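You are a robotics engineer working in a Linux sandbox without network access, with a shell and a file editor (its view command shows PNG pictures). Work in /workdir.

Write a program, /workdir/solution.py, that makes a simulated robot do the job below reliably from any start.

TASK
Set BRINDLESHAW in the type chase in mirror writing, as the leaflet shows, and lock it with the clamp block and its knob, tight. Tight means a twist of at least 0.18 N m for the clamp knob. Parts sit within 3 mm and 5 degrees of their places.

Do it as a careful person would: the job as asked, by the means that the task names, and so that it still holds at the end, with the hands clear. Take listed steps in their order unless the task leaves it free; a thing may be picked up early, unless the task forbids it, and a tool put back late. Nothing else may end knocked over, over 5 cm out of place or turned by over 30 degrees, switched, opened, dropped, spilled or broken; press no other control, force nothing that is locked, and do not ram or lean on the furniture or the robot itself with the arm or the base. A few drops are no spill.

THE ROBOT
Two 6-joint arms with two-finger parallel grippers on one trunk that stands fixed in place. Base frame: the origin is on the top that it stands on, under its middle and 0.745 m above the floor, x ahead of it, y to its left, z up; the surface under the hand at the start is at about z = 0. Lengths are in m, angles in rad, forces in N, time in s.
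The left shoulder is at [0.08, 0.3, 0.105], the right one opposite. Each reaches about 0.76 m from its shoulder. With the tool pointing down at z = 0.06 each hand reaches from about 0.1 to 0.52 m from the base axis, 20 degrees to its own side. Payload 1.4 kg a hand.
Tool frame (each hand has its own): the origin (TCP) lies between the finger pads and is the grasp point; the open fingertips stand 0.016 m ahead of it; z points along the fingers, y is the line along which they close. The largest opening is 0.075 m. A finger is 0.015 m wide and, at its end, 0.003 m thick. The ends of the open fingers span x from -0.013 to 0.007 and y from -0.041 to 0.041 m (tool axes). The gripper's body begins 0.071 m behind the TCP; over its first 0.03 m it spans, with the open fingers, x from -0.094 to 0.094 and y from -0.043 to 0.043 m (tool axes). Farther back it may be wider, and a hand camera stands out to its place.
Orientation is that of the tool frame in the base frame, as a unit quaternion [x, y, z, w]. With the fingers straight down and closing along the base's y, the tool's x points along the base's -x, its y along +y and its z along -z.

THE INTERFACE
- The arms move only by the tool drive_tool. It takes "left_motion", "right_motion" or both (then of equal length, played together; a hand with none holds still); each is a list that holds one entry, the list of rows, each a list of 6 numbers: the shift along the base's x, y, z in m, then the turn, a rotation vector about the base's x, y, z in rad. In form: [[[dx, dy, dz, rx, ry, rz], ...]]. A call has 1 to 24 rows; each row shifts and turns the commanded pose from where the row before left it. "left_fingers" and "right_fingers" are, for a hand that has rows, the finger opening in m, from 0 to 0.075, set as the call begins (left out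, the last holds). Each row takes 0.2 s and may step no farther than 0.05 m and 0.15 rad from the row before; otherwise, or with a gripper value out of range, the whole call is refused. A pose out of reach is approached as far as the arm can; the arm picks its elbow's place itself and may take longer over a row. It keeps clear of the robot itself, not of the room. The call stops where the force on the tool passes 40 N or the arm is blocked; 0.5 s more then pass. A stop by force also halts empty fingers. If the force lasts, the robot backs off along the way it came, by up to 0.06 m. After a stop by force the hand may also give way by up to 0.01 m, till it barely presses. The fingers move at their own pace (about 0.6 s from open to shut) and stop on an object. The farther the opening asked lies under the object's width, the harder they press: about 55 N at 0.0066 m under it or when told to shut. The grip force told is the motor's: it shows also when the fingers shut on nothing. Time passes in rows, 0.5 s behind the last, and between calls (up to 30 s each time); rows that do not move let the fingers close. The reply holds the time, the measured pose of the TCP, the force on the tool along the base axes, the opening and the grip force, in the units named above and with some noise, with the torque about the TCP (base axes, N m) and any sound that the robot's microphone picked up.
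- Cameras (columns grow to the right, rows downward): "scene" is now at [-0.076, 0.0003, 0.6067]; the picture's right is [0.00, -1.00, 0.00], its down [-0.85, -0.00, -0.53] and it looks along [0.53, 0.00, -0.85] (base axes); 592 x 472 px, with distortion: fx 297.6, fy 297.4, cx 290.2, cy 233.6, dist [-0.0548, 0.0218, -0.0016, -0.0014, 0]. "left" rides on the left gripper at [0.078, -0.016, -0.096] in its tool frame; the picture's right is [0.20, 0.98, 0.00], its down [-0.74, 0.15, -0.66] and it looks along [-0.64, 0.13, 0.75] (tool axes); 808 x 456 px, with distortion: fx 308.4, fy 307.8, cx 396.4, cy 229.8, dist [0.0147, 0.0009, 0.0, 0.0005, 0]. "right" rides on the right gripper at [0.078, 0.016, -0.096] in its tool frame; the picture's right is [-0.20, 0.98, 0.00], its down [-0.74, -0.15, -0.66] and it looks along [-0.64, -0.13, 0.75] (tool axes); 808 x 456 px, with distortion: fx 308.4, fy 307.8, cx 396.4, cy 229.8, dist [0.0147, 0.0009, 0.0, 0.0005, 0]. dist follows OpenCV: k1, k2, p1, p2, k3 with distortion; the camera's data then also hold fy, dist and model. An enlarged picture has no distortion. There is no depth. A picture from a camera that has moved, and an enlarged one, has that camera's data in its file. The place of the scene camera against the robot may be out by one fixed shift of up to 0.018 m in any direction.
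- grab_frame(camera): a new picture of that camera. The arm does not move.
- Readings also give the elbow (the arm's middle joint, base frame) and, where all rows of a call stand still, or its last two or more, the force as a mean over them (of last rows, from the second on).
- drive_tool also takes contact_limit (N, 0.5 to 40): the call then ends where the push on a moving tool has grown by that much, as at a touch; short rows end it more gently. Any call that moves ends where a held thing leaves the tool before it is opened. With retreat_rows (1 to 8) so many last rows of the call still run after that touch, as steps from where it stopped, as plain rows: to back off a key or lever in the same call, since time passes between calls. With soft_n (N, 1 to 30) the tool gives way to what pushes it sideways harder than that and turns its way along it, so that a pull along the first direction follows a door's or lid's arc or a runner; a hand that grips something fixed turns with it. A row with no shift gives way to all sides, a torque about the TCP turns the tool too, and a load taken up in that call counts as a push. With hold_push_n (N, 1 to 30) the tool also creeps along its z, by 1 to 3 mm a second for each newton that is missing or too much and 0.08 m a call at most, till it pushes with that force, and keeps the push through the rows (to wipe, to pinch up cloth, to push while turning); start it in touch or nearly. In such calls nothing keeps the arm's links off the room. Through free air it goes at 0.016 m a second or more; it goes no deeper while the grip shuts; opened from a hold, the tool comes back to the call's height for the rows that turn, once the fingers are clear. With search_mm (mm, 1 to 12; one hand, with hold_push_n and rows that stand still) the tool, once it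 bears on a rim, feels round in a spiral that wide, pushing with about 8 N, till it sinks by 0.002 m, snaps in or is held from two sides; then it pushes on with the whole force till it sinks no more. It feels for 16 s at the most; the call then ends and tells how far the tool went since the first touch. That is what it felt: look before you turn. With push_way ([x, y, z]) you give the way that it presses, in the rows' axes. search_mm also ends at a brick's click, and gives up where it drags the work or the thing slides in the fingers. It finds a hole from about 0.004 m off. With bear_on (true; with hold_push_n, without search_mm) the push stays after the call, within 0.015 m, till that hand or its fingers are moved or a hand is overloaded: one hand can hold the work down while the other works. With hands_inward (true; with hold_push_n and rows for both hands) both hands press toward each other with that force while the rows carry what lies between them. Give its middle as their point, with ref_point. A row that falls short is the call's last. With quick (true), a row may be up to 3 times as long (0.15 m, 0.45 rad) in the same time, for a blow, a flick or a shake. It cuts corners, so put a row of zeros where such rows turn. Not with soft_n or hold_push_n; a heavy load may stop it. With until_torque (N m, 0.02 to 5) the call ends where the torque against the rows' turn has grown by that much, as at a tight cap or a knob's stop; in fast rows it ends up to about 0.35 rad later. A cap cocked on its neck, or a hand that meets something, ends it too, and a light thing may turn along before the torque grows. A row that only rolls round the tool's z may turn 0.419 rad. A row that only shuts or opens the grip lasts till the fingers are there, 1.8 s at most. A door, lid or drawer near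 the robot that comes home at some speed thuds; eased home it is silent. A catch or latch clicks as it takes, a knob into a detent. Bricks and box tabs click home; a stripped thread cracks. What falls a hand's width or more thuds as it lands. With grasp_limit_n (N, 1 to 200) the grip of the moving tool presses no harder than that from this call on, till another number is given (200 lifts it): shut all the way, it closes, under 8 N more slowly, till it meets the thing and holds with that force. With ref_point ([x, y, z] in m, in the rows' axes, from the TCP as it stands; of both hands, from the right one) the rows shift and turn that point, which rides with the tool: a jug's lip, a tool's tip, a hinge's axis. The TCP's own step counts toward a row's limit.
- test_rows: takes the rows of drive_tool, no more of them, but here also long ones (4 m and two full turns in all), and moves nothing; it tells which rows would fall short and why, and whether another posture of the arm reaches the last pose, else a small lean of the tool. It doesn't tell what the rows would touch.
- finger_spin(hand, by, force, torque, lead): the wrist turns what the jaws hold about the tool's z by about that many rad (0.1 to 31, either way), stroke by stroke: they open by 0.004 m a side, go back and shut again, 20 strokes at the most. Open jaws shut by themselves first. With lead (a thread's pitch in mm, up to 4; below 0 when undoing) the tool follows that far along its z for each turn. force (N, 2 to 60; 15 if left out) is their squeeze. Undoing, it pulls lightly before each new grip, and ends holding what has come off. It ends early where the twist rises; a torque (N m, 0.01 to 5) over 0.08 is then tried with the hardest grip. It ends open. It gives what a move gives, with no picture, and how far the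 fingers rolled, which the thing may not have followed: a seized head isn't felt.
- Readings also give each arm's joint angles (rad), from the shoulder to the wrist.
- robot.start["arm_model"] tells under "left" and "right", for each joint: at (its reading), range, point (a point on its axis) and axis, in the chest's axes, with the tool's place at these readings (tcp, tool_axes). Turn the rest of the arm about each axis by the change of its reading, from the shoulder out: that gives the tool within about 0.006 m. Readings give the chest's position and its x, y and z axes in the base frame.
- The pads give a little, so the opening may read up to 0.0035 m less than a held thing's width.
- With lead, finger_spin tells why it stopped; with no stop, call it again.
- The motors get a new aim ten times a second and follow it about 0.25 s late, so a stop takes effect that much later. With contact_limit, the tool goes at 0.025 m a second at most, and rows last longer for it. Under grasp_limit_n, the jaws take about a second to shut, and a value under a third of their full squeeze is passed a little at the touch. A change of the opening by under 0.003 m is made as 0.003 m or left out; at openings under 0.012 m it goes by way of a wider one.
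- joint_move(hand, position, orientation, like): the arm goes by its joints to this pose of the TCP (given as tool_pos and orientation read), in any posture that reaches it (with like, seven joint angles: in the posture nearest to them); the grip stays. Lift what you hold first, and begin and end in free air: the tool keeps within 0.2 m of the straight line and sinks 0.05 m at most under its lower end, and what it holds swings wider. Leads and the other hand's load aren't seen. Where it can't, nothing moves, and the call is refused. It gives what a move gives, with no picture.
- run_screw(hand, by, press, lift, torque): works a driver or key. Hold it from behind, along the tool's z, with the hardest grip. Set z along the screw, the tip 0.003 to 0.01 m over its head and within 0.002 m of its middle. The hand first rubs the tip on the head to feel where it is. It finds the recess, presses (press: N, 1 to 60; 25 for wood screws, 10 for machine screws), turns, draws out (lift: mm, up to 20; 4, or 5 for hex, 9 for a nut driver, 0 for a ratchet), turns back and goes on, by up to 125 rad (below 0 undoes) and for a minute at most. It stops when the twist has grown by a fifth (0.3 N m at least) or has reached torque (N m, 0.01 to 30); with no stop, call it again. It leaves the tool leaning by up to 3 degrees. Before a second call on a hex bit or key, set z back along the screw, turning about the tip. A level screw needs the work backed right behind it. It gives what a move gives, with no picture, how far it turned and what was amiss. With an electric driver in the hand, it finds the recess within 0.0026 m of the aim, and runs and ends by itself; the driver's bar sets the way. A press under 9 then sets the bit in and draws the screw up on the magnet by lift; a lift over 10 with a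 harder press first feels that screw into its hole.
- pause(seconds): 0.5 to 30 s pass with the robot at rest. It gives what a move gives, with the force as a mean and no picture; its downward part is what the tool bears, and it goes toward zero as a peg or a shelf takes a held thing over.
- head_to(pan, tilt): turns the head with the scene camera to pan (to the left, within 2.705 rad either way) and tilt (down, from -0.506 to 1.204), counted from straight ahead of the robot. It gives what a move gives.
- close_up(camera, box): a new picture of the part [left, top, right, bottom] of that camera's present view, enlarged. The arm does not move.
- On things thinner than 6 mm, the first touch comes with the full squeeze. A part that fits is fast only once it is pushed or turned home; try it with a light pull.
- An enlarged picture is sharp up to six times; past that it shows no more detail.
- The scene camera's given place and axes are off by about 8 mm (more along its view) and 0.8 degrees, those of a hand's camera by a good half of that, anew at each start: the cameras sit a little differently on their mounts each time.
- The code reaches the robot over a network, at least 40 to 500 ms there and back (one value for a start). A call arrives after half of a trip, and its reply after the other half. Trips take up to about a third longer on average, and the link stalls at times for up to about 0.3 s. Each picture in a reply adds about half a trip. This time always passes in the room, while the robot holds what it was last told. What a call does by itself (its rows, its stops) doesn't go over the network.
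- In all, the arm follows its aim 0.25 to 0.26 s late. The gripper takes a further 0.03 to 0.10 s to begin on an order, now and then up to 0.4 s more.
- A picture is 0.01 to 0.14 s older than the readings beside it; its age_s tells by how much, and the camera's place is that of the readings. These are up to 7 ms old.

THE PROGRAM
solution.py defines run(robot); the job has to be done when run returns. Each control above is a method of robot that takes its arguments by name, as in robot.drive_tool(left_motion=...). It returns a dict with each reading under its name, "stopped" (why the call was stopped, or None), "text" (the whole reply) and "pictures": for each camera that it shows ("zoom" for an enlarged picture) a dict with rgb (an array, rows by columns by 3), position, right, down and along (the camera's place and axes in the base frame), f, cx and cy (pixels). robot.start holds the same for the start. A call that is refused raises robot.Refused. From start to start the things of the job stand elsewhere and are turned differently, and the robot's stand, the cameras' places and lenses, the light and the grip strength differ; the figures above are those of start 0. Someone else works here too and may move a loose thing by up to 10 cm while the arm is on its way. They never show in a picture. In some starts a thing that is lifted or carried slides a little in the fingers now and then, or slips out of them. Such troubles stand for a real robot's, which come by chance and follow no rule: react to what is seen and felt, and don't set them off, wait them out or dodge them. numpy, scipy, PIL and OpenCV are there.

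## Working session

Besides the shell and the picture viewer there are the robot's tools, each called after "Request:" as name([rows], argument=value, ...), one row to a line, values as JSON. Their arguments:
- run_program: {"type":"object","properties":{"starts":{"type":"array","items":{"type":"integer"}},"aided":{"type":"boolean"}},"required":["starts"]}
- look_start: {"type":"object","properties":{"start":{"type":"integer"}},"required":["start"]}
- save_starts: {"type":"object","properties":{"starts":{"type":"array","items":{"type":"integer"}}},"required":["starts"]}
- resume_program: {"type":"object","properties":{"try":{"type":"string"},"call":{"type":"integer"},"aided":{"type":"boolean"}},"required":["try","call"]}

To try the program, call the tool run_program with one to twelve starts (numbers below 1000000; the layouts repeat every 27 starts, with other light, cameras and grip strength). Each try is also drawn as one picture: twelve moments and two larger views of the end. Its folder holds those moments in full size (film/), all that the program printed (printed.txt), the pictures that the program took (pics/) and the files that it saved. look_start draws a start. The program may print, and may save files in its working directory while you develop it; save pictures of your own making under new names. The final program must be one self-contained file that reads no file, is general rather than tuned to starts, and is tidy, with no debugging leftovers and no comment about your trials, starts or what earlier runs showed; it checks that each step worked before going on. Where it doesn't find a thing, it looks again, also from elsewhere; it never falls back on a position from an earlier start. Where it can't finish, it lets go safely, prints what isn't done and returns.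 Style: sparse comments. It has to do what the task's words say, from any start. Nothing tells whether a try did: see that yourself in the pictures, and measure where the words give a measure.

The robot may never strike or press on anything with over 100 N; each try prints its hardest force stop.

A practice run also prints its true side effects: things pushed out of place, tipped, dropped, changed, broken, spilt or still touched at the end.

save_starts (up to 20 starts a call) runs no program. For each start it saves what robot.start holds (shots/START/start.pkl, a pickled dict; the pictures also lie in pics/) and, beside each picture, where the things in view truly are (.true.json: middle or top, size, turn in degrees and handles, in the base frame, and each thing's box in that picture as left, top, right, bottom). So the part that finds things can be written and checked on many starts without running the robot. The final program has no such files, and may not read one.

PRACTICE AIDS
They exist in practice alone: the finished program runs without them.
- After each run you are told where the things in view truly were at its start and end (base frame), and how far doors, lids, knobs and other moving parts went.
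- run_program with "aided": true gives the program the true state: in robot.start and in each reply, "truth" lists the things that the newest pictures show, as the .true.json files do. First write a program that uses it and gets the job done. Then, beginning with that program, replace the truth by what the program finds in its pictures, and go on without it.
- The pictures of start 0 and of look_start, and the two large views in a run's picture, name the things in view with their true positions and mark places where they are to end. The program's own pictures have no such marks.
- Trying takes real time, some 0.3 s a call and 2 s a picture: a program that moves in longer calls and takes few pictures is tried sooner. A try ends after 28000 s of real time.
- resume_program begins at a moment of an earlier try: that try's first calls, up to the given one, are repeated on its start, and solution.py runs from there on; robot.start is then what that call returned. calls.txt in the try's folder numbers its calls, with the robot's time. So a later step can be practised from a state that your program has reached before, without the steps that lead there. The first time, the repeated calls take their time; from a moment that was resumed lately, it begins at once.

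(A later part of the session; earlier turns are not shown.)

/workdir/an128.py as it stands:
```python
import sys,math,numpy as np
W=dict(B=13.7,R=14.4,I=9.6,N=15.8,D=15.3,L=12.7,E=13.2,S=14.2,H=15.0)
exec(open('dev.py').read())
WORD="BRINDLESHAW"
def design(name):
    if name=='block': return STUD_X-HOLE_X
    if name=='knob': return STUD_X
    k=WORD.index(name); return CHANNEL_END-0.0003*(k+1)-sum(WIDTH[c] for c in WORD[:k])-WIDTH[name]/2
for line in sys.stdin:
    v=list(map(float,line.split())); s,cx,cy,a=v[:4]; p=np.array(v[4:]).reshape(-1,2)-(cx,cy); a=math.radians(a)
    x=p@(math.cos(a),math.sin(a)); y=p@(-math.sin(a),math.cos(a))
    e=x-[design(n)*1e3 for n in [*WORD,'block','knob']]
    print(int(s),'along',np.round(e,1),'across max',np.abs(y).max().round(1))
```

Request:
run_program(starts=[5400,5402,5407,5409,5411,5412,5413,5415,5416,5423,5424,5426])

```text
start 5400: the program ran to its end; ended at 1456 s after 836 calls; force stops 0; side effects: none; picture: runs/054_start5400/film.png
truly, at the start (base frame, m): type chase middle [0.193, 0.12, 0.02], turned -75.0 degrees; letter b type middle [0.209, -0.255, 0.016], turned -101.0 degrees; letter r type middle [0.389, 0.195, 0.016], turned -91.0 degrees; letter i type middle [0.336, 0.271, 0.016], turned -91.0 degrees; letter n type middle [0.219, -0.206, 0.016], turned -101.0 degrees; letter d type middle [0.272, -0.217, 0.016], turned -101.0 degrees; letter l type middle [0.262, -0.266, 0.016], turned -101.0 degrees; letter e type middle [0.391, 0.345, 0.016], turned -91.0 degrees; letter s type middle [0.282, -0.168, 0.016], turned -101.0 degrees; letter h type middle [0.39, 0.245, 0.016], turned -91.0 degrees; letter a type middle [0.337, 0.321, 0.016], turned -91.0 degrees; letter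 w type middle [0.336, 0.221, 0.016], turned -91.0 degrees; clamp block middle [0.419, -0.031, 0.011], turned 20.0 degrees; clamp knob middle [0.241, -0.074, 0.009], turned 82.0 degrees; letter t type middle [0.391, 0.295, 0.016], turned -91.0 degrees; left type tray middle [0.363, 0.27, 0.006], turned -91.0 degrees
truly, at the end (base frame, m): type chase middle [0.193, 0.12, 0.02], turned -76.0 degrees; letter b type middle [0.22, 0.018, 0.024], turned -75.0 degrees; letter r type middle [0.217, 0.032, 0.024], turned -75.0 degrees; letter i type middle [0.214, 0.043, 0.024], turned -75.0 degrees; letter n type middle [0.21, 0.056, 0.024], turned -75.0 degrees; letter d type middle [0.206, 0.071, 0.024], turned -75.0 degrees; letter l type middle [0.203, 0.085, 0.024], turned -75.0 degrees; letter e type middle [0.2, 0.098, 0.024], turned -75.0 degrees; letter s type middle [0.196, 0.111, 0.024], turned -75.0 degrees; letter h type middle [0.192, 0.125, 0.024], turned -75.0 degrees; letter a type middle [0.188, 0.141, 0.024], turned -75.0 degrees; letter w type middle [0.183, 0.16, 0.024], turned -76.0 degrees; clamp block middle [0.173, 0.2, 0.022], turned -75.0 degrees; clamp knob middle [0.169, 0.214, 0.042], turned -126.0 degrees; letter c type middle [0.252, -0.315, 0.016], turned -101.0 degrees; right type tray middle [0.24, -0.236, 0.006], turned -101.0 degrees
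BRINDLESHAW is set and the knob is tight.

start 5402: the program ran to its end; ended at 1425 s after 763 calls; force stops 0; side effects: none; picture: runs/054_start5402/film.png
truly, at the start (base frame, m): type chase middle [0.326, -0.223, 0.02], turned 61.0 degrees; letter b type middle [0.146, -0.568, 0.016], turned -51.0 degrees; letter r type middle [0.356, -0.018, 0.016], turned -86.0 degrees; letter i type middle [0.297, 0.054, 0.016], turned -86.0 degrees; letter n type middle [0.115, -0.529, 0.016], turned -51.0 degrees; letter d type middle [0.157, -0.495, 0.016], turned -51.0 degrees; letter l type middle [0.188, -0.534, 0.016], turned -51.0 degrees; letter e type middle [0.346, 0.132, 0.016], turned -86.0 degrees; letter s type middle [0.126, -0.456, 0.016], turned -51.0 degrees; letter h type middle [0.352, 0.032, 0.016], turned -86.0 degrees; letter a type middle [0.294, 0.104, 0.016], turned -86.0 degrees; letter w type middle [0.3, 0.004, 0.016], turned -86.0 degrees; clamp block middle [0.139, -0.247, 0.011], turned 60.0 degrees; clamp knob middle [0.326, -0.439, 0.009], turned 116.0 degrees; leaflet middle [0.569, -0.267, 0.133], turned -98.0 degrees; letter t type middle [0.349, 0.082, 0.016], turned -86.0 degrees
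truly, at the end (base frame, m): type chase middle [0.326, -0.223, 0.02], turned 61.0 degrees; letter b type middle [0.377, -0.131, 0.024], turned 61.0 degrees; letter r type middle [0.37, -0.143, 0.024], turned 61.0 degrees; letter i type middle [0.365, -0.153, 0.024], turned 61.0 degrees; letter n type middle [0.358, -0.164, 0.024], turned 61.0 degrees; letter d type middle [0.351, -0.178, 0.024], turned 61.0 degrees; letter l type middle [0.344, -0.19, 0.024], turned 61.0 degrees; letter e type middle [0.338, -0.202, 0.024], turned 61.0 degrees; letter s type middle [0.33, -0.215, 0.024], turned 61.0 degrees; letter h type middle [0.323, -0.228, 0.024], turned 61.0 degrees; letter a type middle [0.315, -0.242, 0.024], turned 61.0 degrees; letter w type middle [0.306, -0.259, 0.024], turned 61.0 degrees; clamp block middle [0.286, -0.295, 0.022], turned 61.0 degrees; clamp knob middle [0.279, -0.308, 0.042], turned -174.0 degrees; right type tray middle [0.152, -0.532, 0.006], turned -51.0 degrees; letter c type middle [0.22, -0.574, 0.016], turned -51.0 degrees
BRINDLESHAW is set and the knob is tight.

start 5407: the program ran to its end; ended at 1501 s after 807 calls; force stops 0; side effects: none; picture: runs/054_start5407/film.png
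truly, at the start (base frame, m): type chase middle [0.243, 0.211, 0.02], turned -82.0 degrees; letter b type middle [0.131, -0.079, 0.016], turned -87.0 degrees; letter i type middle [0.2, 0.485, 0.016], turned -74.0 degrees; letter n type middle [0.129, -0.029, 0.016], turned -87.0 degrees; letter d type middle [0.182, -0.026, 0.016], turned -87.0 degrees; letter l type middle [0.185, -0.076, 0.016], turned -87.0 degrees; letter e type middle [0.231, 0.571, 0.016], turned -74.0 degrees; letter s type middle [0.18, 0.024, 0.016], turned -87.0 degrees; letter a type middle [0.186, 0.533, 0.016], turned -74.0 degrees; clamp block middle [0.427, 0.262, 0.011], turned -117.0 degrees; clamp knob middle [0.379, 0.164, 0.009], turned 48.0 degrees; leaflet middle [0.588, 0.197, 0.133], turned -89.0 degrees; left type tray middle [0.226, 0.492, 0.006], turned -74.0 degrees; letter c type middle [0.187, -0.126, 0.016], turned -87.0 degrees; letter t type middle [0.245, 0.523, 0.016], turned -74.0 degrees; right type tray middle [0.157, -0.052, 0.006], turned -87.0 degrees
truly, at the end (base frame, m): type chase middle [0.242, 0.211, 0.02], turned -82.0 degrees; letter b type middle [0.258, 0.106, 0.024], turned -82.0 degrees; letter r type middle [0.256, 0.12, 0.024], turned -82.0 degrees; letter i type middle [0.253, 0.132, 0.024], turned -82.0 degrees; letter n type middle [0.252, 0.145, 0.024], turned -82.0 degrees; letter d type middle [0.25, 0.16, 0.024], turned -82.0 degrees; letter l type middle [0.248, 0.174, 0.024], turned -82.0 degrees; letter e type middle [0.245, 0.187, 0.024], turned -82.0 degrees; letter s type middle [0.244, 0.2, 0.024], turned -82.0 degrees; letter h type middle [0.242, 0.215, 0.024], turned -82.0 degrees; letter a type middle [0.239, 0.231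, 0.024], turned -82.0 degrees; letter w type middle [0.236, 0.25, 0.024], turned -81.0 degrees; clamp block middle [0.23, 0.292, 0.022], turned -81.0 degrees; clamp knob middle [0.228, 0.307, 0.042], turned -40.0 degrees; left type tray middle [0.226, 0.492, 0.006], turned -74.0 degrees; letter c type middle [0.187, -0.126, 0.016], turned -87.0 degrees
BRINDLESHAW is set and the knob is tight.

start 5409: the program ran to its end; ended at 1051 s after 739 calls; force stops 0; side effects: none; picture: runs/054_start5409/film.png
truly, at the start (base frame, m): type chase middle [0.42, -0.113, 0.02], turned -91.0 degrees; letter b type middle [0.22, -0.542, 0.016], turned -63.0 degrees; letter r type middle [0.18, -0.076, 0.016], turned -113.0 degrees; letter i type middle [0.16, 0.014, 0.016], turned -113.0 degrees; letter n type middle [0.197, -0.498, 0.016], turned -63.0 degrees; letter e type middle [0.24, 0.061, 0.016], turned -113.0 degrees; letter h type middle [0.2, -0.031, 0.016], turned -113.0 degrees; letter a type middle [0.18, 0.06, 0.016], turned -113.0 degrees; letter w type middle [0.141, -0.032, 0.016], turned -113.0 degrees; clamp block middle [0.323, -0.163, 0.011], turned -168.0 degrees; clamp knob middle [0.41, -0.343, 0.009], turned -68.0 degrees; leaflet middle [0.573, -0.171, 0.133], turned -89.0 degrees; right type tray middle [0.233, -0.508, 0.006], turned -63.0 degrees; letter c type middle [0.29, -0.563, 0.016], turned -63.0 degrees; letter t type middle [0.22, 0.015, 0.016], turned -113.0 degrees; left type tray middle [0.185, 0.003, 0.006], turned -113.0 degrees
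truly, at the end (base frame, m): type chase middle [0.42, -0.113, 0.02], turned -91.0 degrees; letter b type middle [0.418, -0.219, 0.024], turned -91.0 degrees; letter r type middle [0.418, -0.205, 0.024], turned -91.0 degrees; letter i type middle [0.418, -0.193, 0.024], turned -91.0 degrees; letter n type middle [0.419, -0.18, 0.024], turned -91.0 degrees; letter d type middle [0.419, -0.165, 0.024], turned -91.0 degrees; letter l type middle [0.419, -0.151, 0.024], turned -91.0 degrees; letter e type middle [0.419, -0.138, 0.024], turned -91.0 degrees; letter s type middle [0.419, -0.124, 0.024], turned -91.0 degrees; letter h type middle [0.419, -0.109, 0.024], turned -91.0 degrees; letter a type middle [0.42, -0.093, 0.024], turned -91.0 degrees; letter w type middle [0.42, -0.073, 0.024], turned -91.0 degrees; clamp block middle [0.421, -0.031, 0.022], turned -91.0 degrees; clamp knob middle [0.421, -0.016, 0.042], turned -39.0 degrees; right type tray middle [0.233, -0.508, 0.006], turned -63.0 degrees; letter c type middle [0.29, -0.563, 0.016], turned -63.0 degrees
BRINDLESHAW is set and the knob is tight.

start 5411: the program ran to its end; ended at 1424 s after 878 calls; force stops 0; side effects: none; picture: runs/054_start5411/film.png
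truly, at the start (base frame, m): type chase middle [0.217, -0.189, 0.02], turned 96.0 degrees; letter b type middle [0.126, -0.559, 0.016], turned -85.0 degrees; letter r type middle [0.329, 0.051, 0.016], turned -75.0 degrees; letter i type middle [0.258, 0.11, 0.016], turned -75.0 degrees; letter n type middle [0.122, -0.509, 0.016], turned -85.0 degrees; letter d type middle [0.176, -0.504, 0.016], turned -85.0 degrees; letter l type middle [0.18, -0.554, 0.016], turned -85.0 degrees; letter e type middle [0.291, 0.196, 0.016], turned -75.0 degrees; letter s type middle [0.171, -0.454, 0.016], turned -85.0 degrees; letter h type middle [0.317, 0.099, 0.016], turned -75.0 degrees; letter a type middle [0.245, 0.158, 0.016], turned -75.0 degrees; letter w type middle [0.271, 0.061, 0.016], turned -75.0 degrees; clamp block middle [0.355, -0.231, 0.011], turned -93.0 degrees; clamp knob middle [0.403, -0.417, 0.009], turned -30.0 degrees; letter t type middle [0.304, 0.148, 0.016], turned -75.0 degrees; leaflet middle [0.586, -0.171, 0.133], turned -93.0 degrees
truly, at the end (base frame, m): type chase middle [0.217, -0.189, 0.02], turned 96.0 degrees; letter b type middle [0.207, -0.083, 0.024], turned 96.0 degrees; letter r type middle [0.208, -0.097, 0.024], turned 96.0 degrees; letter i type middle [0.209, -0.109, 0.024], turned 96.0 degrees; letter n type middle [0.211, -0.122, 0.024], turned 96.0 degrees; letter d type middle [0.212, -0.138, 0.024], turned 95.0 degrees; letter l type middle [0.213, -0.151, 0.024], turned 95.0 degrees; letter e type middle [0.215, -0.164, 0.024], turned 95.0 degrees; letter s type middle [0.216, -0.178, 0.024], turned -85.0 degrees; letter h type middle [0.218, -0.193, 0.024], turned 95.0 degrees; letter a type middle [0.219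, -0.209, 0.024], turned 95.0 degrees; letter w type middle [0.221, -0.228, 0.024], turned 95.0 degrees; clamp block middle [0.225, -0.271, 0.022], turned 96.0 degrees; clamp knob middle [0.227, -0.285, 0.042], turned -11.0 degrees; right type tray middle [0.151, -0.531, 0.006], turned -85.0 degrees; letter c type middle [0.185, -0.604, 0.016], turned -85.0 degrees
BRINDLESHAW is set and the knob is tight.

start 5412: the program ran to its end; ended at 1612 s after 893 calls; force stops 0; side effects: none; picture: runs/054_start5412/film.png
truly, at the start (base frame, m): type chase middle [0.183, 0.163, 0.02], turned -99.0 degrees; letter b type middle [0.132, -0.146, 0.016], turned -90.0 degrees; letter r type middle [0.179, 0.449, 0.016], turned -121.0 degrees; letter i type middle [0.171, 0.541, 0.016], turned -121.0 degrees; letter n type middle [0.132, -0.096, 0.016], turned -90.0 degrees; letter d type middle [0.186, -0.096, 0.016], turned -90.0 degrees; letter l type middle [0.186, -0.146, 0.016], turned -90.0 degrees; letter e type middle [0.256, 0.578, 0.016], turned -121.0 degrees; letter s type middle [0.186, -0.046, 0.016], turned -90.0 degrees; letter h type middle [0.205, 0.492, 0.016], turned -121.0 degrees; letter a type middle [0.196, 0.584, 0.016], turned -121.0 degrees; letter w type middle [0.146, 0.498, 0.016], turned -121.0 degrees; clamp block middle [0.388, 0.33, 0.011], turned -108.0 degrees; clamp knob middle [0.305, 0.061, 0.009], turned 63.0 degrees; leaflet middle [0.548, 0.276, 0.133], turned -96.0 degrees; letter c type middle [0.185, -0.196, 0.016], turned -90.0 degrees
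truly, at the end (base frame, m): type chase middle [0.183, 0.163, 0.02], turned -99.0 degrees; letter b type middle [0.166, 0.059, 0.024], turned -99.0 degrees; letter r type middle [0.168, 0.073, 0.024], turned -99.0 degrees; letter i type middle [0.17, 0.085, 0.024], turned -99.0 degrees; letter n type middle [0.172, 0.097, 0.024], turned -99.0 degrees; letter d type middle [0.175, 0.112, 0.024], turned -99.0 degrees; letter l type middle [0.177, 0.126, 0.024], turned -99.0 degrees; letter e type middle [0.179, 0.139, 0.024], turned -99.0 degrees; letter s type middle [0.181, 0.153, 0.024], turned -99.0 degrees; letter h type middle [0.184, 0.167, 0.024], turned -99.0 degrees; letter a type middle [0.186, 0.183, 0.024], turned -99.0 degrees; letter w type middle [0.189, 0.203, 0.024], turned -99.0 degrees; clamp block middle [0.196, 0.244, 0.022], turned -100.0 degrees; clamp knob middle [0.199, 0.259, 0.042], turned 109.0 degrees; letter t type middle [0.23, 0.535, 0.016], turned -121.0 degrees; left type tray middle [0.194, 0.527, 0.006], turned -121.0 degrees
BRINDLESHAW is set and the knob is tight.

start 5413: the program ran to its end; ended at 1251 s after 848 calls; force stops 0; side effects: none; picture: runs/054_start5413/film.png
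truly, at the start (base frame, m): type chase middle [0.173, 0.123, 0.02], turned -2.0 degrees; letter b type middle [0.162, -0.086, 0.016], turned -111.0 degrees; letter r type middle [0.343, 0.352, 0.016], turned -71.0 degrees; letter n type middle [0.179, -0.04, 0.016], turned -111.0 degrees; letter d type middle [0.23, -0.059, 0.016], turned -111.0 degrees; letter l type middle [0.212, -0.105, 0.016], turned -111.0 degrees; letter s type middle [0.248, -0.012, 0.016], turned -111.0 degrees; letter h type middle [0.327, 0.399, 0.016], turned -71.0 degrees; letter w type middle [0.284, 0.358, 0.016], turned -71.0 degrees; clamp block middle [0.296, 0.23, 0.011], turned 143.0 degrees; clamp knob middle [0.376, 0.059, 0.009], turned 51.0 degrees; leaflet middle [0.532, 0.305, 0.133], turned -92.0 degrees; left type tray middle [0.293, 0.414, 0.006], turned -71.0 degrees; letter t type middle [0.31, 0.447, 0.016], turned -71.0 degrees; letter c type middle [0.195, -0.152, 0.016], turned -111.0 degrees; right type tray middle [0.196, -0.073, 0.006], turned -111.0 degrees
truly, at the end (base frame, m): type chase middle [0.173, 0.123, 0.02], turned -2.0 degrees; letter b type middle [0.279, 0.119, 0.024], turned -2.0 degrees; letter r type middle [0.265, 0.119, 0.024], turned -2.0 degrees; letter i type middle [0.252, 0.12, 0.024], turned -2.0 degrees; letter n type middle [0.24, 0.12, 0.024], turned -2.0 degrees; letter d type middle [0.224, 0.121, 0.024], turned -2.0 degrees; letter l type middle [0.21, 0.121, 0.024], turned -2.0 degrees; letter e type middle [0.197, 0.122, 0.024], turned -2.0 degrees; letter s type middle [0.184, 0.122, 0.024], turned -2.0 degrees; letter h type middle [0.169, 0.123, 0.024], turned -2.0 degrees; letter a type middle [0.153, 0.124,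 0.024], turned -2.0 degrees; letter w type middle [0.133, 0.124, 0.024], turned -2.0 degrees; clamp block middle [0.091, 0.126, 0.022], turned -2.0 degrees; clamp knob middle [0.076, 0.126, 0.042], turned 174.0 degrees; letter t type middle [0.31, 0.447, 0.016], turned -71.0 degrees; left type tray middle [0.293, 0.414, 0.006], turned -71.0 degrees
BRINDLESHAW is set and the knob is tight.

start 5415: the program ran to its end; ended at 1645 s after 1002 calls; force stops 0; side effects: none; picture: runs/054_start5415/film.png
truly, at the start (base frame, m): type chase middle [0.151, 0.075, 0.02], turned -100.0 degrees; letter b type middle [0.312, -0.317, 0.016], turned -56.0 degrees; letter r type middle [0.271, 0.319, 0.016], turned -95.0 degrees; letter n type middle [0.284, -0.276, 0.016], turned -56.0 degrees; letter d type middle [0.329, -0.246, 0.016], turned -56.0 degrees; letter l type middle [0.357, -0.287, 0.016], turned -56.0 degrees; letter e type middle [0.284, 0.469, 0.016], turned -95.0 degrees; letter s type middle [0.301, -0.204, 0.016], turned -56.0 degrees; letter h type middle [0.275, 0.369, 0.016], turned -95.0 degrees; letter w type middle [0.219, 0.349, 0.016], turned -95.0 degrees; clamp block middle [0.402, 0.206, 0.011], turned 151.0 degrees; clamp knob middle [0.353, 0.143, 0.009], turned -129.0 degrees; letter c type middle [0.385, -0.329, 0.016], turned -56.0 degrees; right type tray middle [0.321, -0.281, 0.006], turned -56.0 degrees; left type tray middle [0.251, 0.396, 0.006], turned -95.0 degrees; leaflet middle [0.576, 0.062, 0.133], turned -89.0 degrees
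truly, at the end (base frame, m): type chase middle [0.151, 0.075, 0.02], turned -100.0 degrees; letter b type middle [0.132, -0.03, 0.024], turned -100.0 degrees; letter r type middle [0.135, -0.016, 0.024], turned -100.0 degrees; letter i type middle [0.137, -0.004, 0.024], turned -100.0 degrees; letter n type middle [0.139, 0.009, 0.024], turned -100.0 degrees; letter d type middle [0.142, 0.024, 0.024], turned -100.0 degrees; letter l type middle [0.144, 0.038, 0.024], turned -100.0 degrees; letter e type middle [0.146, 0.051, 0.024], turned -100.0 degrees; letter s type middle [0.149, 0.064, 0.024], turned -100.0 degrees; letter h type middle [0.152, 0.079, 0.024], turned -100.0 degrees; letter a type middle [0.154, 0.095, 0.024], turned -100.0 degrees; letter w type middle [0.158, 0.115, 0.024], turned -100.0 degrees; clamp block middle [0.165, 0.155, 0.022], turned -100.0 degrees; clamp knob middle [0.167, 0.17, 0.042], turned -106.0 degrees; letter t type middle [0.28, 0.419, 0.016], turned -95.0 degrees; left type tray middle [0.251, 0.396, 0.006], turned -95.0 degrees
BRINDLESHAW is set and the knob is tight.

start 5416: the program ran to its end; ended at 1514 s after 774 calls; force stops 0; side effects: none; picture: runs/054_start5416/film.png
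truly, at the start (base frame, m): type chase middle [0.226, -0.178, 0.02], turned -96.0 degrees; letter b type middle [0.117, -0.544, 0.016], turned -75.0 degrees; letter r type middle [0.251, 0.057, 0.016], turned -112.0 degrees; letter i type middle [0.23, 0.147, 0.016], turned -112.0 degrees; letter n type middle [0.103, -0.496, 0.016], turned -75.0 degrees; letter d type middle [0.156, -0.481, 0.016], turned -75.0 degrees; letter l type middle [0.169, -0.53, 0.016], turned -75.0 degrees; letter e type middle [0.308, 0.196, 0.016], turned -112.0 degrees; letter s type middle [0.143, -0.433, 0.016], turned -75.0 degrees; letter h type middle [0.27, 0.103, 0.016], turned -112.0 degrees; letter a type middle [0.248, 0.193, 0.016], turned -112.0 degrees; letter w type middle [0.211, 0.101, 0.016], turned -112.0 degrees; clamp block middle [0.408, -0.015, 0.011], turned 142.0 degrees; clamp knob middle [0.449, -0.453, 0.009], turned -21.0 degrees; leaflet middle [0.56, -0.2, 0.133], turned -89.0 degrees; letter t type middle [0.289, 0.15, 0.016], turned -112.0 degrees
truly, at the end (base frame, m): type chase middle [0.225, -0.178, 0.02], turned -96.0 degrees; letter b type middle [0.214, -0.283, 0.024], turned -96.0 degrees; letter r type middle [0.216, -0.269, 0.024], turned -96.0 degrees; letter i type middle [0.217, -0.257, 0.024], turned -96.0 degrees; letter n type middle [0.219, -0.244, 0.024], turned -96.0 degrees; letter d type middle [0.22, -0.229, 0.024], turned -96.0 degrees; letter l type middle [0.221, -0.215, 0.024], turned -96.0 degrees; letter e type middle [0.222, -0.202, 0.024], turned -96.0 degrees; letter s type middle [0.224, -0.188, 0.024], turned -96.0 degrees; letter h type middle [0.226, -0.174, 0.024], turned -96.0 degrees; letter a type middle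 [0.227, -0.158, 0.024], turned -96.0 degrees; letter w type middle [0.229, -0.138, 0.024], turned -96.0 degrees; clamp block middle [0.234, -0.096, 0.022], turned -96.0 degrees; clamp knob middle [0.235, -0.082, 0.042], turned 103.0 degrees; right type tray middle [0.136, -0.513, 0.006], turned -75.0 degrees; letter c type middle [0.182, -0.578, 0.016], turned -75.0 degrees
BRINDLESHAW is set and the knob is tight.

start 5423: the program ran to its end; ended at 1207 s after 857 calls; force stops 0; side effects: none; picture: runs/054_start5423/film.png
truly, at the start (base frame, m): type chase middle [0.156, 0.017, 0.02], turned -98.0 degrees; letter r type middle [0.359, 0.261, 0.016], turned -67.0 degrees; letter i type middle [0.28, 0.309, 0.016], turned -67.0 degrees; letter n type middle [0.168, -0.307, 0.016], turned -90.0 degrees; letter d type middle [0.222, -0.307, 0.016], turned -90.0 degrees; letter l type middle [0.222, -0.357, 0.016], turned -90.0 degrees; letter e type middle [0.301, 0.399, 0.016], turned -67.0 degrees; letter s type middle [0.222, -0.257, 0.016], turned -90.0 degrees; letter h type middle [0.34, 0.307, 0.016], turned -67.0 degrees; letter a type middle [0.261, 0.355, 0.016], turned -67.0 degrees; letter w type middle [0.3, 0.263, 0.016], turned -67.0 degrees; clamp block middle [0.4, 0.041, 0.011], turned -68.0 degrees; clamp knob middle [0.29, -0.024, 0.009], turned -10.0 degrees; letter t type middle [0.32, 0.353, 0.016], turned -67.0 degrees; left type tray middle [0.305, 0.319, 0.006], turned -67.0 degrees; right type tray middle [0.195, -0.332, 0.006], turned -90.0 degrees
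truly, at the end (base frame, m): type chase middle [0.156, 0.017, 0.02], turned -98.0 degrees; letter b type middle [0.142, -0.087, 0.024], turned -98.0 degrees; letter r type middle [0.144, -0.073, 0.024], turned -98.0 degrees; letter i type middle [0.145, -0.061, 0.024], turned -98.0 degrees; letter n type middle [0.147, -0.049, 0.024], turned -98.0 degrees; letter d type middle [0.149, -0.033, 0.024], turned -98.0 degrees; letter l type middle [0.151, -0.018, 0.024], turned -98.0 degrees; letter e type middle [0.153, -0.005, 0.024], turned -98.0 degrees; letter s type middle [0.155, 0.008, 0.024], turned -98.0 degrees; letter h type middle [0.157, 0.023, 0.024], turned -98.0 degrees; letter a type middle [0.159, 0.039, 0.024], turned -98.0 degrees; letter w type middle [0.162, 0.058, 0.024], turned -98.0 degrees; clamp block middle [0.168, 0.099, 0.022], turned -98.0 degrees; clamp knob middle [0.17, 0.113, 0.042], turned 69.0 degrees; letter c type middle [0.223, -0.407, 0.016], turned -90.0 degrees; right type tray middle [0.195, -0.332, 0.006], turned -90.0 degrees
BRINDLESHAW is set and the knob is tight.

start 5424: the program ran to its end; ended at 1041 s after 668 calls; force stops 0; side effects: none; picture: runs/054_start5424/film.png
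truly, at the start (base frame, m): type chase middle [0.165, 0.016, 0.02], turned -85.0 degrees; letter b type middle [0.253, -0.275, 0.016], turned -119.0 degrees; letter r type middle [0.374, 0.219, 0.016], turned -87.0 degrees; letter i type middle [0.316, 0.292, 0.016], turned -87.0 degrees; letter n type middle [0.277, -0.232, 0.016], turned -119.0 degrees; letter d type middle [0.324, -0.258, 0.016], turned -119.0 degrees; letter l type middle [0.3, -0.302, 0.016], turned -119.0 degrees; letter e type middle [0.367, 0.369, 0.016], turned -87.0 degrees; letter s type middle [0.348, -0.214, 0.016], turned -119.0 degrees; letter h type middle [0.372, 0.269, 0.016], turned -87.0 degrees; letter a type middle [0.314, 0.342, 0.016], turned -87.0 degrees; letter w type middle [0.319, 0.242, 0.016], turned -87.0 degrees; clamp block middle [0.334, -0.047, 0.011], turned -80.0 degrees; clamp knob middle [0.367, 0.046, 0.009], turned -41.0 degrees; letter t type middle [0.369, 0.319, 0.016], turned -87.0 degrees; left type tray middle [0.343, 0.293, 0.006], turned -87.0 degrees
truly, at the end (base frame, m): type chase middle [0.166, 0.016, 0.02], turned -85.0 degrees; letter b type middle [0.175, -0.089, 0.024], turned -85.0 degrees; letter r type middle [0.174, -0.075, 0.024], turned -85.0 degrees; letter i type middle [0.173, -0.063, 0.024], turned -85.0 degrees; letter n type middle [0.172, -0.05, 0.024], turned -85.0 degrees; letter d type middle [0.17, -0.035, 0.024], turned -85.0 degrees; letter l type middle [0.169, -0.02, 0.024], turned -85.0 degrees; letter e type middle [0.168, -0.007, 0.024], turned -85.0 degrees; letter s type middle [0.166, 0.006, 0.024], turned -85.0 degrees; letter h type middle [0.165, 0.021, 0.024], turned -85.0 degrees; letter a type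 middle [0.164, 0.037, 0.024], turned -85.0 degrees; letter w type middle [0.162, 0.057, 0.024], turned -85.0 degrees; clamp block middle [0.158, 0.098, 0.022], turned -85.0 degrees; clamp knob middle [0.157, 0.112, 0.042], turned 53.0 degrees; letter c type middle [0.276, -0.345, 0.016], turned -119.0 degrees; right type tray middle [0.288, -0.267, 0.006], turned -119.0 degrees
BRINDLESHAW is set and the knob is tight.

start 5426: the program ran to its end; ended at 1636 s after 1033 calls; force stops 0; side effects: none; picture: runs/054_start5426/film.png
truly, at the start (base frame, m): type chase middle [0.117, -0.126, 0.02], turned -12.0 degrees; letter b type middle [0.238, -0.556, 0.016], turned -62.0 degrees; letter r type middle [0.191, 0.051, 0.016], turned -97.0 degrees; letter i type middle [0.147, 0.132, 0.016], turned -97.0 degrees; letter n type middle [0.214, -0.512, 0.016], turned -62.0 degrees; letter l type middle [0.286, -0.53, 0.016], turned -62.0 degrees; letter e type middle [0.21, 0.2, 0.016], turned -97.0 degrees; letter h type middle [0.198, 0.1, 0.016], turned -97.0 degrees; letter a type middle [0.153, 0.182, 0.016], turned -97.0 degrees; letter w type middle [0.141, 0.082, 0.016], turned -97.0 degrees; clamp block middle [0.268, -0.261, 0.011], turned 52.0 degrees; clamp knob middle [0.386, -0.145, 0.009], turned -9.0 degrees; leaflet middle [0.591, -0.216, 0.133], turned -91.0 degrees; letter t type middle [0.204, 0.15, 0.016], turned -97.0 degrees; right type tray middle [0.25, -0.521, 0.006], turned -62.0 degrees; left type tray middle [0.174, 0.129, 0.006], turned -97.0 degrees
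truly, at the end (base frame, m): type chase middle [0.117, -0.126, 0.02], turned -12.0 degrees; letter b type middle [0.22, -0.149, 0.024], turned -13.0 degrees; letter r type middle [0.207, -0.145, 0.024], turned -13.0 degrees; letter i type middle [0.195, -0.143, 0.024], turned -12.0 degrees; letter n type middle [0.182, -0.14, 0.024], turned -12.0 degrees; letter d type middle [0.167, -0.137, 0.024], turned -12.0 degrees; letter l type middle [0.153, -0.134, 0.024], turned -12.0 degrees; letter e type middle [0.141, -0.131, 0.024], turned -12.0 degrees; letter s type middle [0.127, -0.128, 0.024], turned -12.0 degrees; letter h type middle [0.113, -0.125, 0.024], turned -12.0 degrees; letter a type middle [0.097, -0.121, 0.024], turned -12.0 degrees; letter w type middle [0.078, -0.117, 0.024], turned -12.0 degrees; clamp block middle [0.036, -0.108, 0.022], turned -13.0 degrees; clamp knob middle [0.023, -0.105, 0.042], turned 41.0 degrees; right type tray middle [0.25, -0.521, 0.006], turned -62.0 degrees; letter c type middle [0.309, -0.574, 0.016], turned -62.0 degrees
BRINDLESHAW is set and the knob is tight.
```

```bash
cd /workdir; python3 an128.py <<'E'
5400 193 120 -75.5 220 18 217 32 214 43 210 56 206 71 203 85 200 98 196 111 192 125 188 141 183 160 173 200 169 214
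5402 326 -223 61 377 -131 370 -143 365 -153 358 -164 351 -178 344 -190 338 -202 330 -215 323 -228 315 -242 306 -259 286 -295 279 -308
5407 242 211 -82 258 106 256 120 253 132 252 145 250 160 248 174 245 187 244 200 242 215 239 231 236 250 230 292 228 307
5409 420 -113 -91 418 -219 418 -205 418 -193 419 -180 419 -165 419 -151 419 -138 419 -124 419 -109 420 -93 420 -73 421 -31 421 -16
5411 217 -189 96 207 -83 208 -97 209 -109 211 -122 212 -138 213 -151 215 -164 216 -178 218 -193 219 -209 221 -228 225 -271 227 -285
5412 183 163 -99 166 59 168 73 170 85 172 97 175 112 177 126 179 139 181 153 184 167 186 183 189 203 196 244 199 259
5413 173 123 -2 279 119 265 119 252 120 240 120 224 121 210 121 197 122 184 122 169 123 153 124 133 124 91 126 76 126
5415 151 75 -100 132 -30 135 -16 137 -4 139 9 142 24 144 38 146 51 149 64 152 79 154 95 158 115 165 155 167 170
5416 225 -178 -96 214 -283 216 -269 217 -257 219 -244 220 -229 221 -215 222 -202 224 -188 226 -174 227 -158 229 -138 234 -96 235 -82
5423 156 17 -98 142 -87 144 -73 145 -61 147 -49 149 -33 151 -18 153 -5 155 8 157 23 159 39 162 58 168 99 170 113
5424 166 16 -85 175 -89 174 -75 173 -63 172 -50 170 -35 169 -20 168 -7 166 6 165 21 164 37 162 57 158 98 157 112
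5426 117 -126 -12 220 -149 207 -145 195 -143 182 -140 167 -137 153 -134 141 -131 127 -128 113 -125 97 -121 78 -117 36 -108 23 -105
E
for d in runs/054_*; do echo $d $(grep -n joint_move $d/calls.txt | cut -d: -f1 | tr '\n' ' '); done; head -30 runs/054_start5411/calls.txt | cut -c1-200; ls runs/054_start5411/pics | head; ls runs/054_start5411/pics | wc -l
```

```text
5400 along [-0.8 -0.7  0.2 -0.4 -0.1 -0.1 -0.2  0.2  0.6  0.6  0.6 -0.   0.5] across max 1.3
5402 along [-1.1 -0.6  0.5  0.5  0.7  1.1  1.  -0.3 -0.1  0.3  0.6  0.1  0.4] across max 0.6
5407 along [-0.1  0.1  0.1  0.1  0.8  1.   1.   2.   1.7  2.   2.3  0.6  0.5] across max 1.2
5409 along [-0.3  0.1  0.4  0.4  1.2  1.5  1.8  1.8  1.7  2.2  1.8  0.4  0.5] across max 1.1
5411 along [0.2 0.5 0.8 0.6 0.5 1.7 1.9 1.8 1.6 2.1 2.6 0.1 1. ] across max 1.1
5412 along [-0.9 -0.7 -0.5  0.3  0.9  1.   1.1  1.   1.6  2.   1.3  0.4  0.2] across max 0.8
5413 along [-0.2  0.2 -0.6  0.4  0.3  0.6  0.8  1.8  1.7  2.2  1.8  0.4  0.5] across max 0.8
5415 along [0.4 0.5 0.6 0.5 1.  1.2 1.3 2.  1.6 2.  1.2 1.2 1.2] across max 0.8
5416 along [-0.7 -0.5 -0.2 -0.4  0.5  0.7  1.   0.8  1.6  2.1  1.6 -0.   1. ] across max 0.9
5423 along [-1.3 -1.1 -0.8 -0.  -0.3 -1.1 -1.  -0.2 -0.4  0.   0.3 -0.4  0.5] across max 0.6
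5424 along [-0.9 -0.6 -0.3 -0.3  0.4 -0.3 -0.1  0.7  0.6  1.1  0.6  0.1  1.1] across max 0.9
5426 along [-0.7  0.1  0.2 -0.1  0.4  0.4  1.3  1.   1.6  1.6  1.8 -0.5  1.2] across max 1.1
runs/054_start5400 17 19 574
runs/054_start5402 20 22
runs/054_start5407 20 22 603
runs/054_start5409 20 22 618
runs/054_start5411 19 21 415 487 686
runs/054_start5412 20 22
runs/054_start5413 21 23 323 358 626
runs/054_start5415 21 23 110 188 191 805
runs/054_start5416 19 21
runs/054_start5423 21 23 356 363 487 721 855
runs/054_start5424 21 23
runs/054_start5426 20 22 86 103 153 177 196 239 323 418
1 0.1 s close_up
2 0.3 s close_up
3 1.7 s head_to
4 2.8 s pause
5 2.9 s grab_frame
6 3.7 s close_up
7 4.7 s close_up
8 5.2 s close_up
9 5.9 s close_up
10 7.8 s head_to
11 8.9 s pause
12 9.0 s grab_frame
13 9.8 s close_up
14 12.4 s head_to
15 13.5 s pause
16 13.6 s grab_frame
17 14.4 s close_up
18 14.9 s close_up
19 16.0 s joint_move
20 19.6 s drive_tool
21 20.4 s joint_move
22 24.1 s drive_tool
23 24.2 s grab_frame
24 28.8 s drive_tool
25 28.9 s grab_frame
26 30.1 s close_up
27 33.8 s drive_tool
28 33.9 s grab_frame
29 34.4 s close_up
30 35.5 s close_up
000_left.json
000_left.png
000_right.json
000_right.png
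000_scene.json
000_scene.png
001_zoom.json
001_zoom.png
002_zoom.json
002_zoom.png
566
```

View /workdir/runs/054_start5411/film.png

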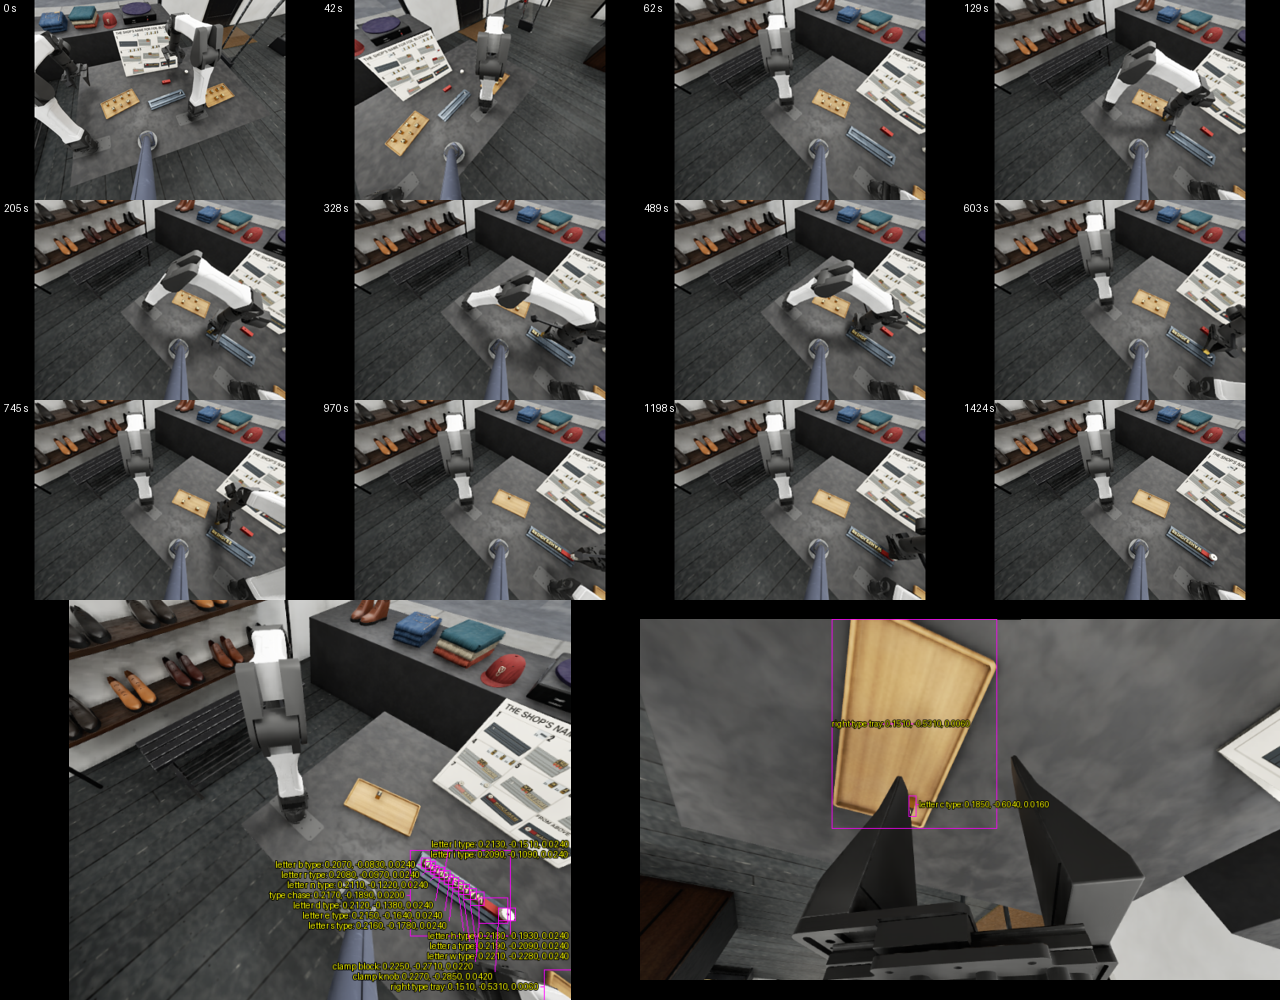

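```bash
cd /workdir; sed -n 392,500p runs/054_start5411/calls.txt | awk '{printf "%s:%s ", $1, substr($4,1,5)} END{print ""}'; python3 - <<'E'
import glob,cv2,numpy as np,re
d='/workdir/runs/054_start5411/'
calls=[l.split() for l in open(d+'calls.txt')]
pic_calls=[int(c[0]) for c in calls if c[3] in('close_up','grab_frame')]
files=sorted(glob.glob(d+'pics/*.png'))
print(len(pic_calls),len(files),files[3:8])
files=[f for f in files if not f.split('/')[-1].startswith('000_')]
print(len(files))
E
```

```text
392:drive 393:drive 394:close 395:grab_ 396:drive 397:close 398:drive 399:drive 400:close 401:drive 402:drive 403:drive 404:close 405:drive 406:drive 407:drive 408:drive 409:drive 410:grab_ 411:close 412:close 413:close 414:close 415:joint 416:drive 417:close 418:drive 419:drive 420:close 421:drive 422:drive 423:drive 424:close 425:drive 426:close 427:close 428:drive 429:drive 430:drive 431:drive 432:drive 433:close 434:drive 435:close 436:drive 437:close 438:drive 439:close 440:drive 441:drive 442:drive 443:close 444:drive 445:close 446:close 447:drive 448:drive 449:drive 450:drive 451:drive 452:close 453:drive 454:close 455:drive 456:close 457:drive 458:drive 459:close 460:drive 461:close 462:drive 463:drive 464:drive 465:close 466:drive 467:close 468:grab_ 469:close 470:drive 471:drive 472:close 473:grab_ 474:drive 475:drive 476:drive 477:close 478:grab_ 479:drive 480:drive 481:drive 482:drive 483:close 484:grab_ 485:drive 486:drive 487:joint 488:drive 489:drive 490:close 491:drive 492:close 493:drive 494:drive 495:drive 496:close 497:drive 498:close 499:close 500:drive 
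280 283 ['/workdir/runs/054_start5411/pics/001_zoom.png', '/workdir/runs/054_start5411/pics/002_zoom.png', '/workdir/runs/054_start5411/pics/005_scene.png', '/workdir/runs/054_start5411/pics/006_zoom.png', '/workdir/runs/054_start5411/pics/007_zoom.png']
280
```

```bash
cd /workdir; python3 - <<'E'
import glob,cv2,numpy as np,re
d='/workdir/runs/054_start5411/pics/'
ims=[]
for n in (400,404,410,411,412,414,417,420,424,426,427,433,437,445,446,483):
    f=glob.glob(d+f'{n:03d}_*.png')[0]
    im=cv2.resize(cv2.imread(f),(440,248)); cv2.putText(im,str(n),(5,22),0,0.7,(0,255,255),2); ims.append(im)
cv2.imwrite('m.png',np.vstack([np.hstack(ims[k:k+4]) for k in range(0,16,4)]))
E
```

```text
Traceback (most recent call last):
  File "<stdin>", line 5, in <module>
IndexError: list index out of range
```

View /workdir/m.png

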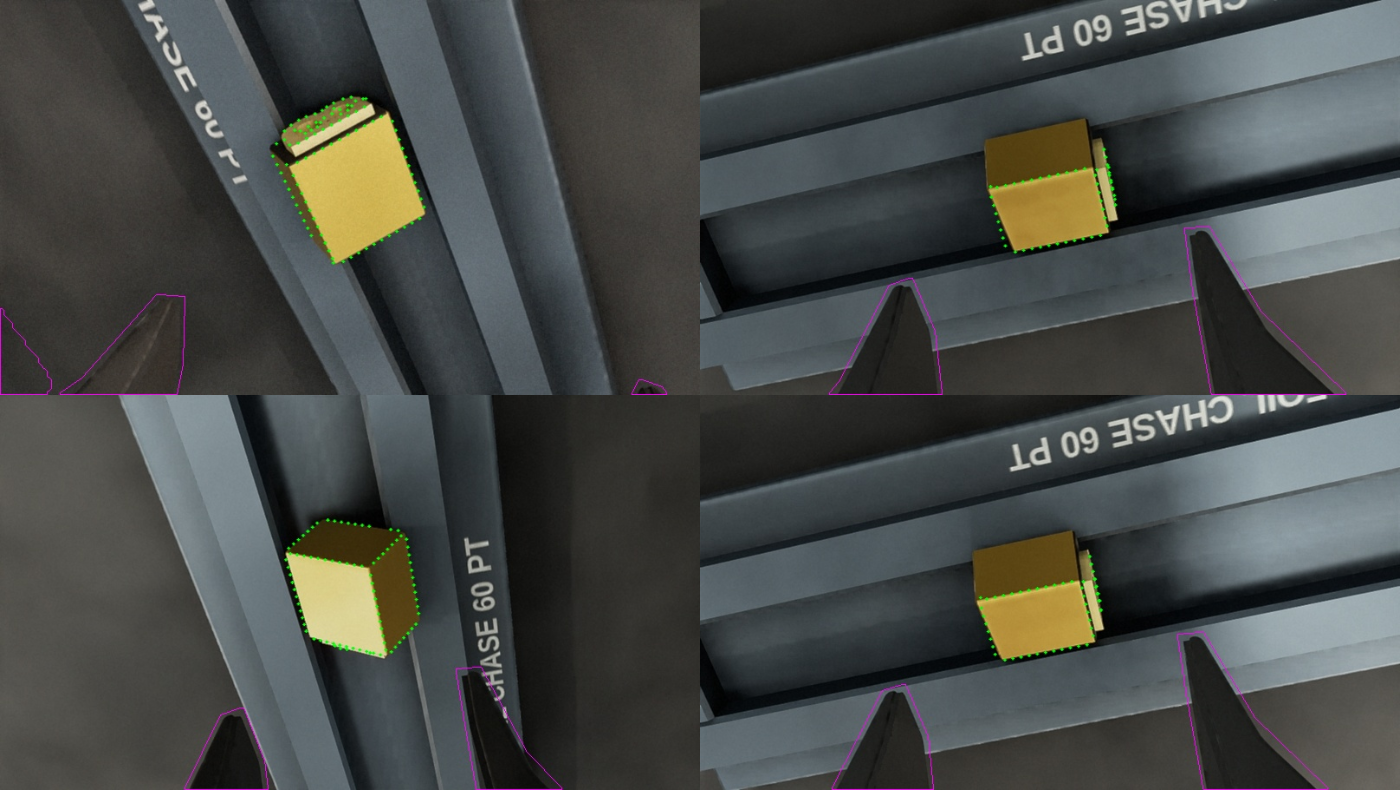

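```bash
cd /workdir; python3 - <<'E'
import glob,cv2,numpy as np,re
d='/workdir/runs/054_start5411/pics/'
fs=sorted((int(f.split('/')[-1].split('_')[0]),f) for f in glob.glob(d+'*.png'))
print([n for n,f in fs if 385<n<490])
sel=[(n,f) for n,f in fs if 392<=n<=486]
sel=[s for s in sel][:19]+sel[-1:]
ims=[]
for n,f in sel:
    im=cv2.resize(cv2.imread(f),(440,248)); cv2.putText(im,str(n),(5,22),0,0.7,(0,255,255),2); ims.append(im)
cv2.imwrite('m2.png',np.vstack([np.hstack(ims[k:k+4]) for k in range(0,20,4)]))
E
```

```text
[389, 391, 392, 399, 404, 407, 411, 415, 418, 419, 420, 424, 425, 429, 430, 436, 437, 439, 442, 446, 453, 454, 455, 456, 457, 460, 463, 467, 470, 471, 477, 479, 481, 483, 488]
```

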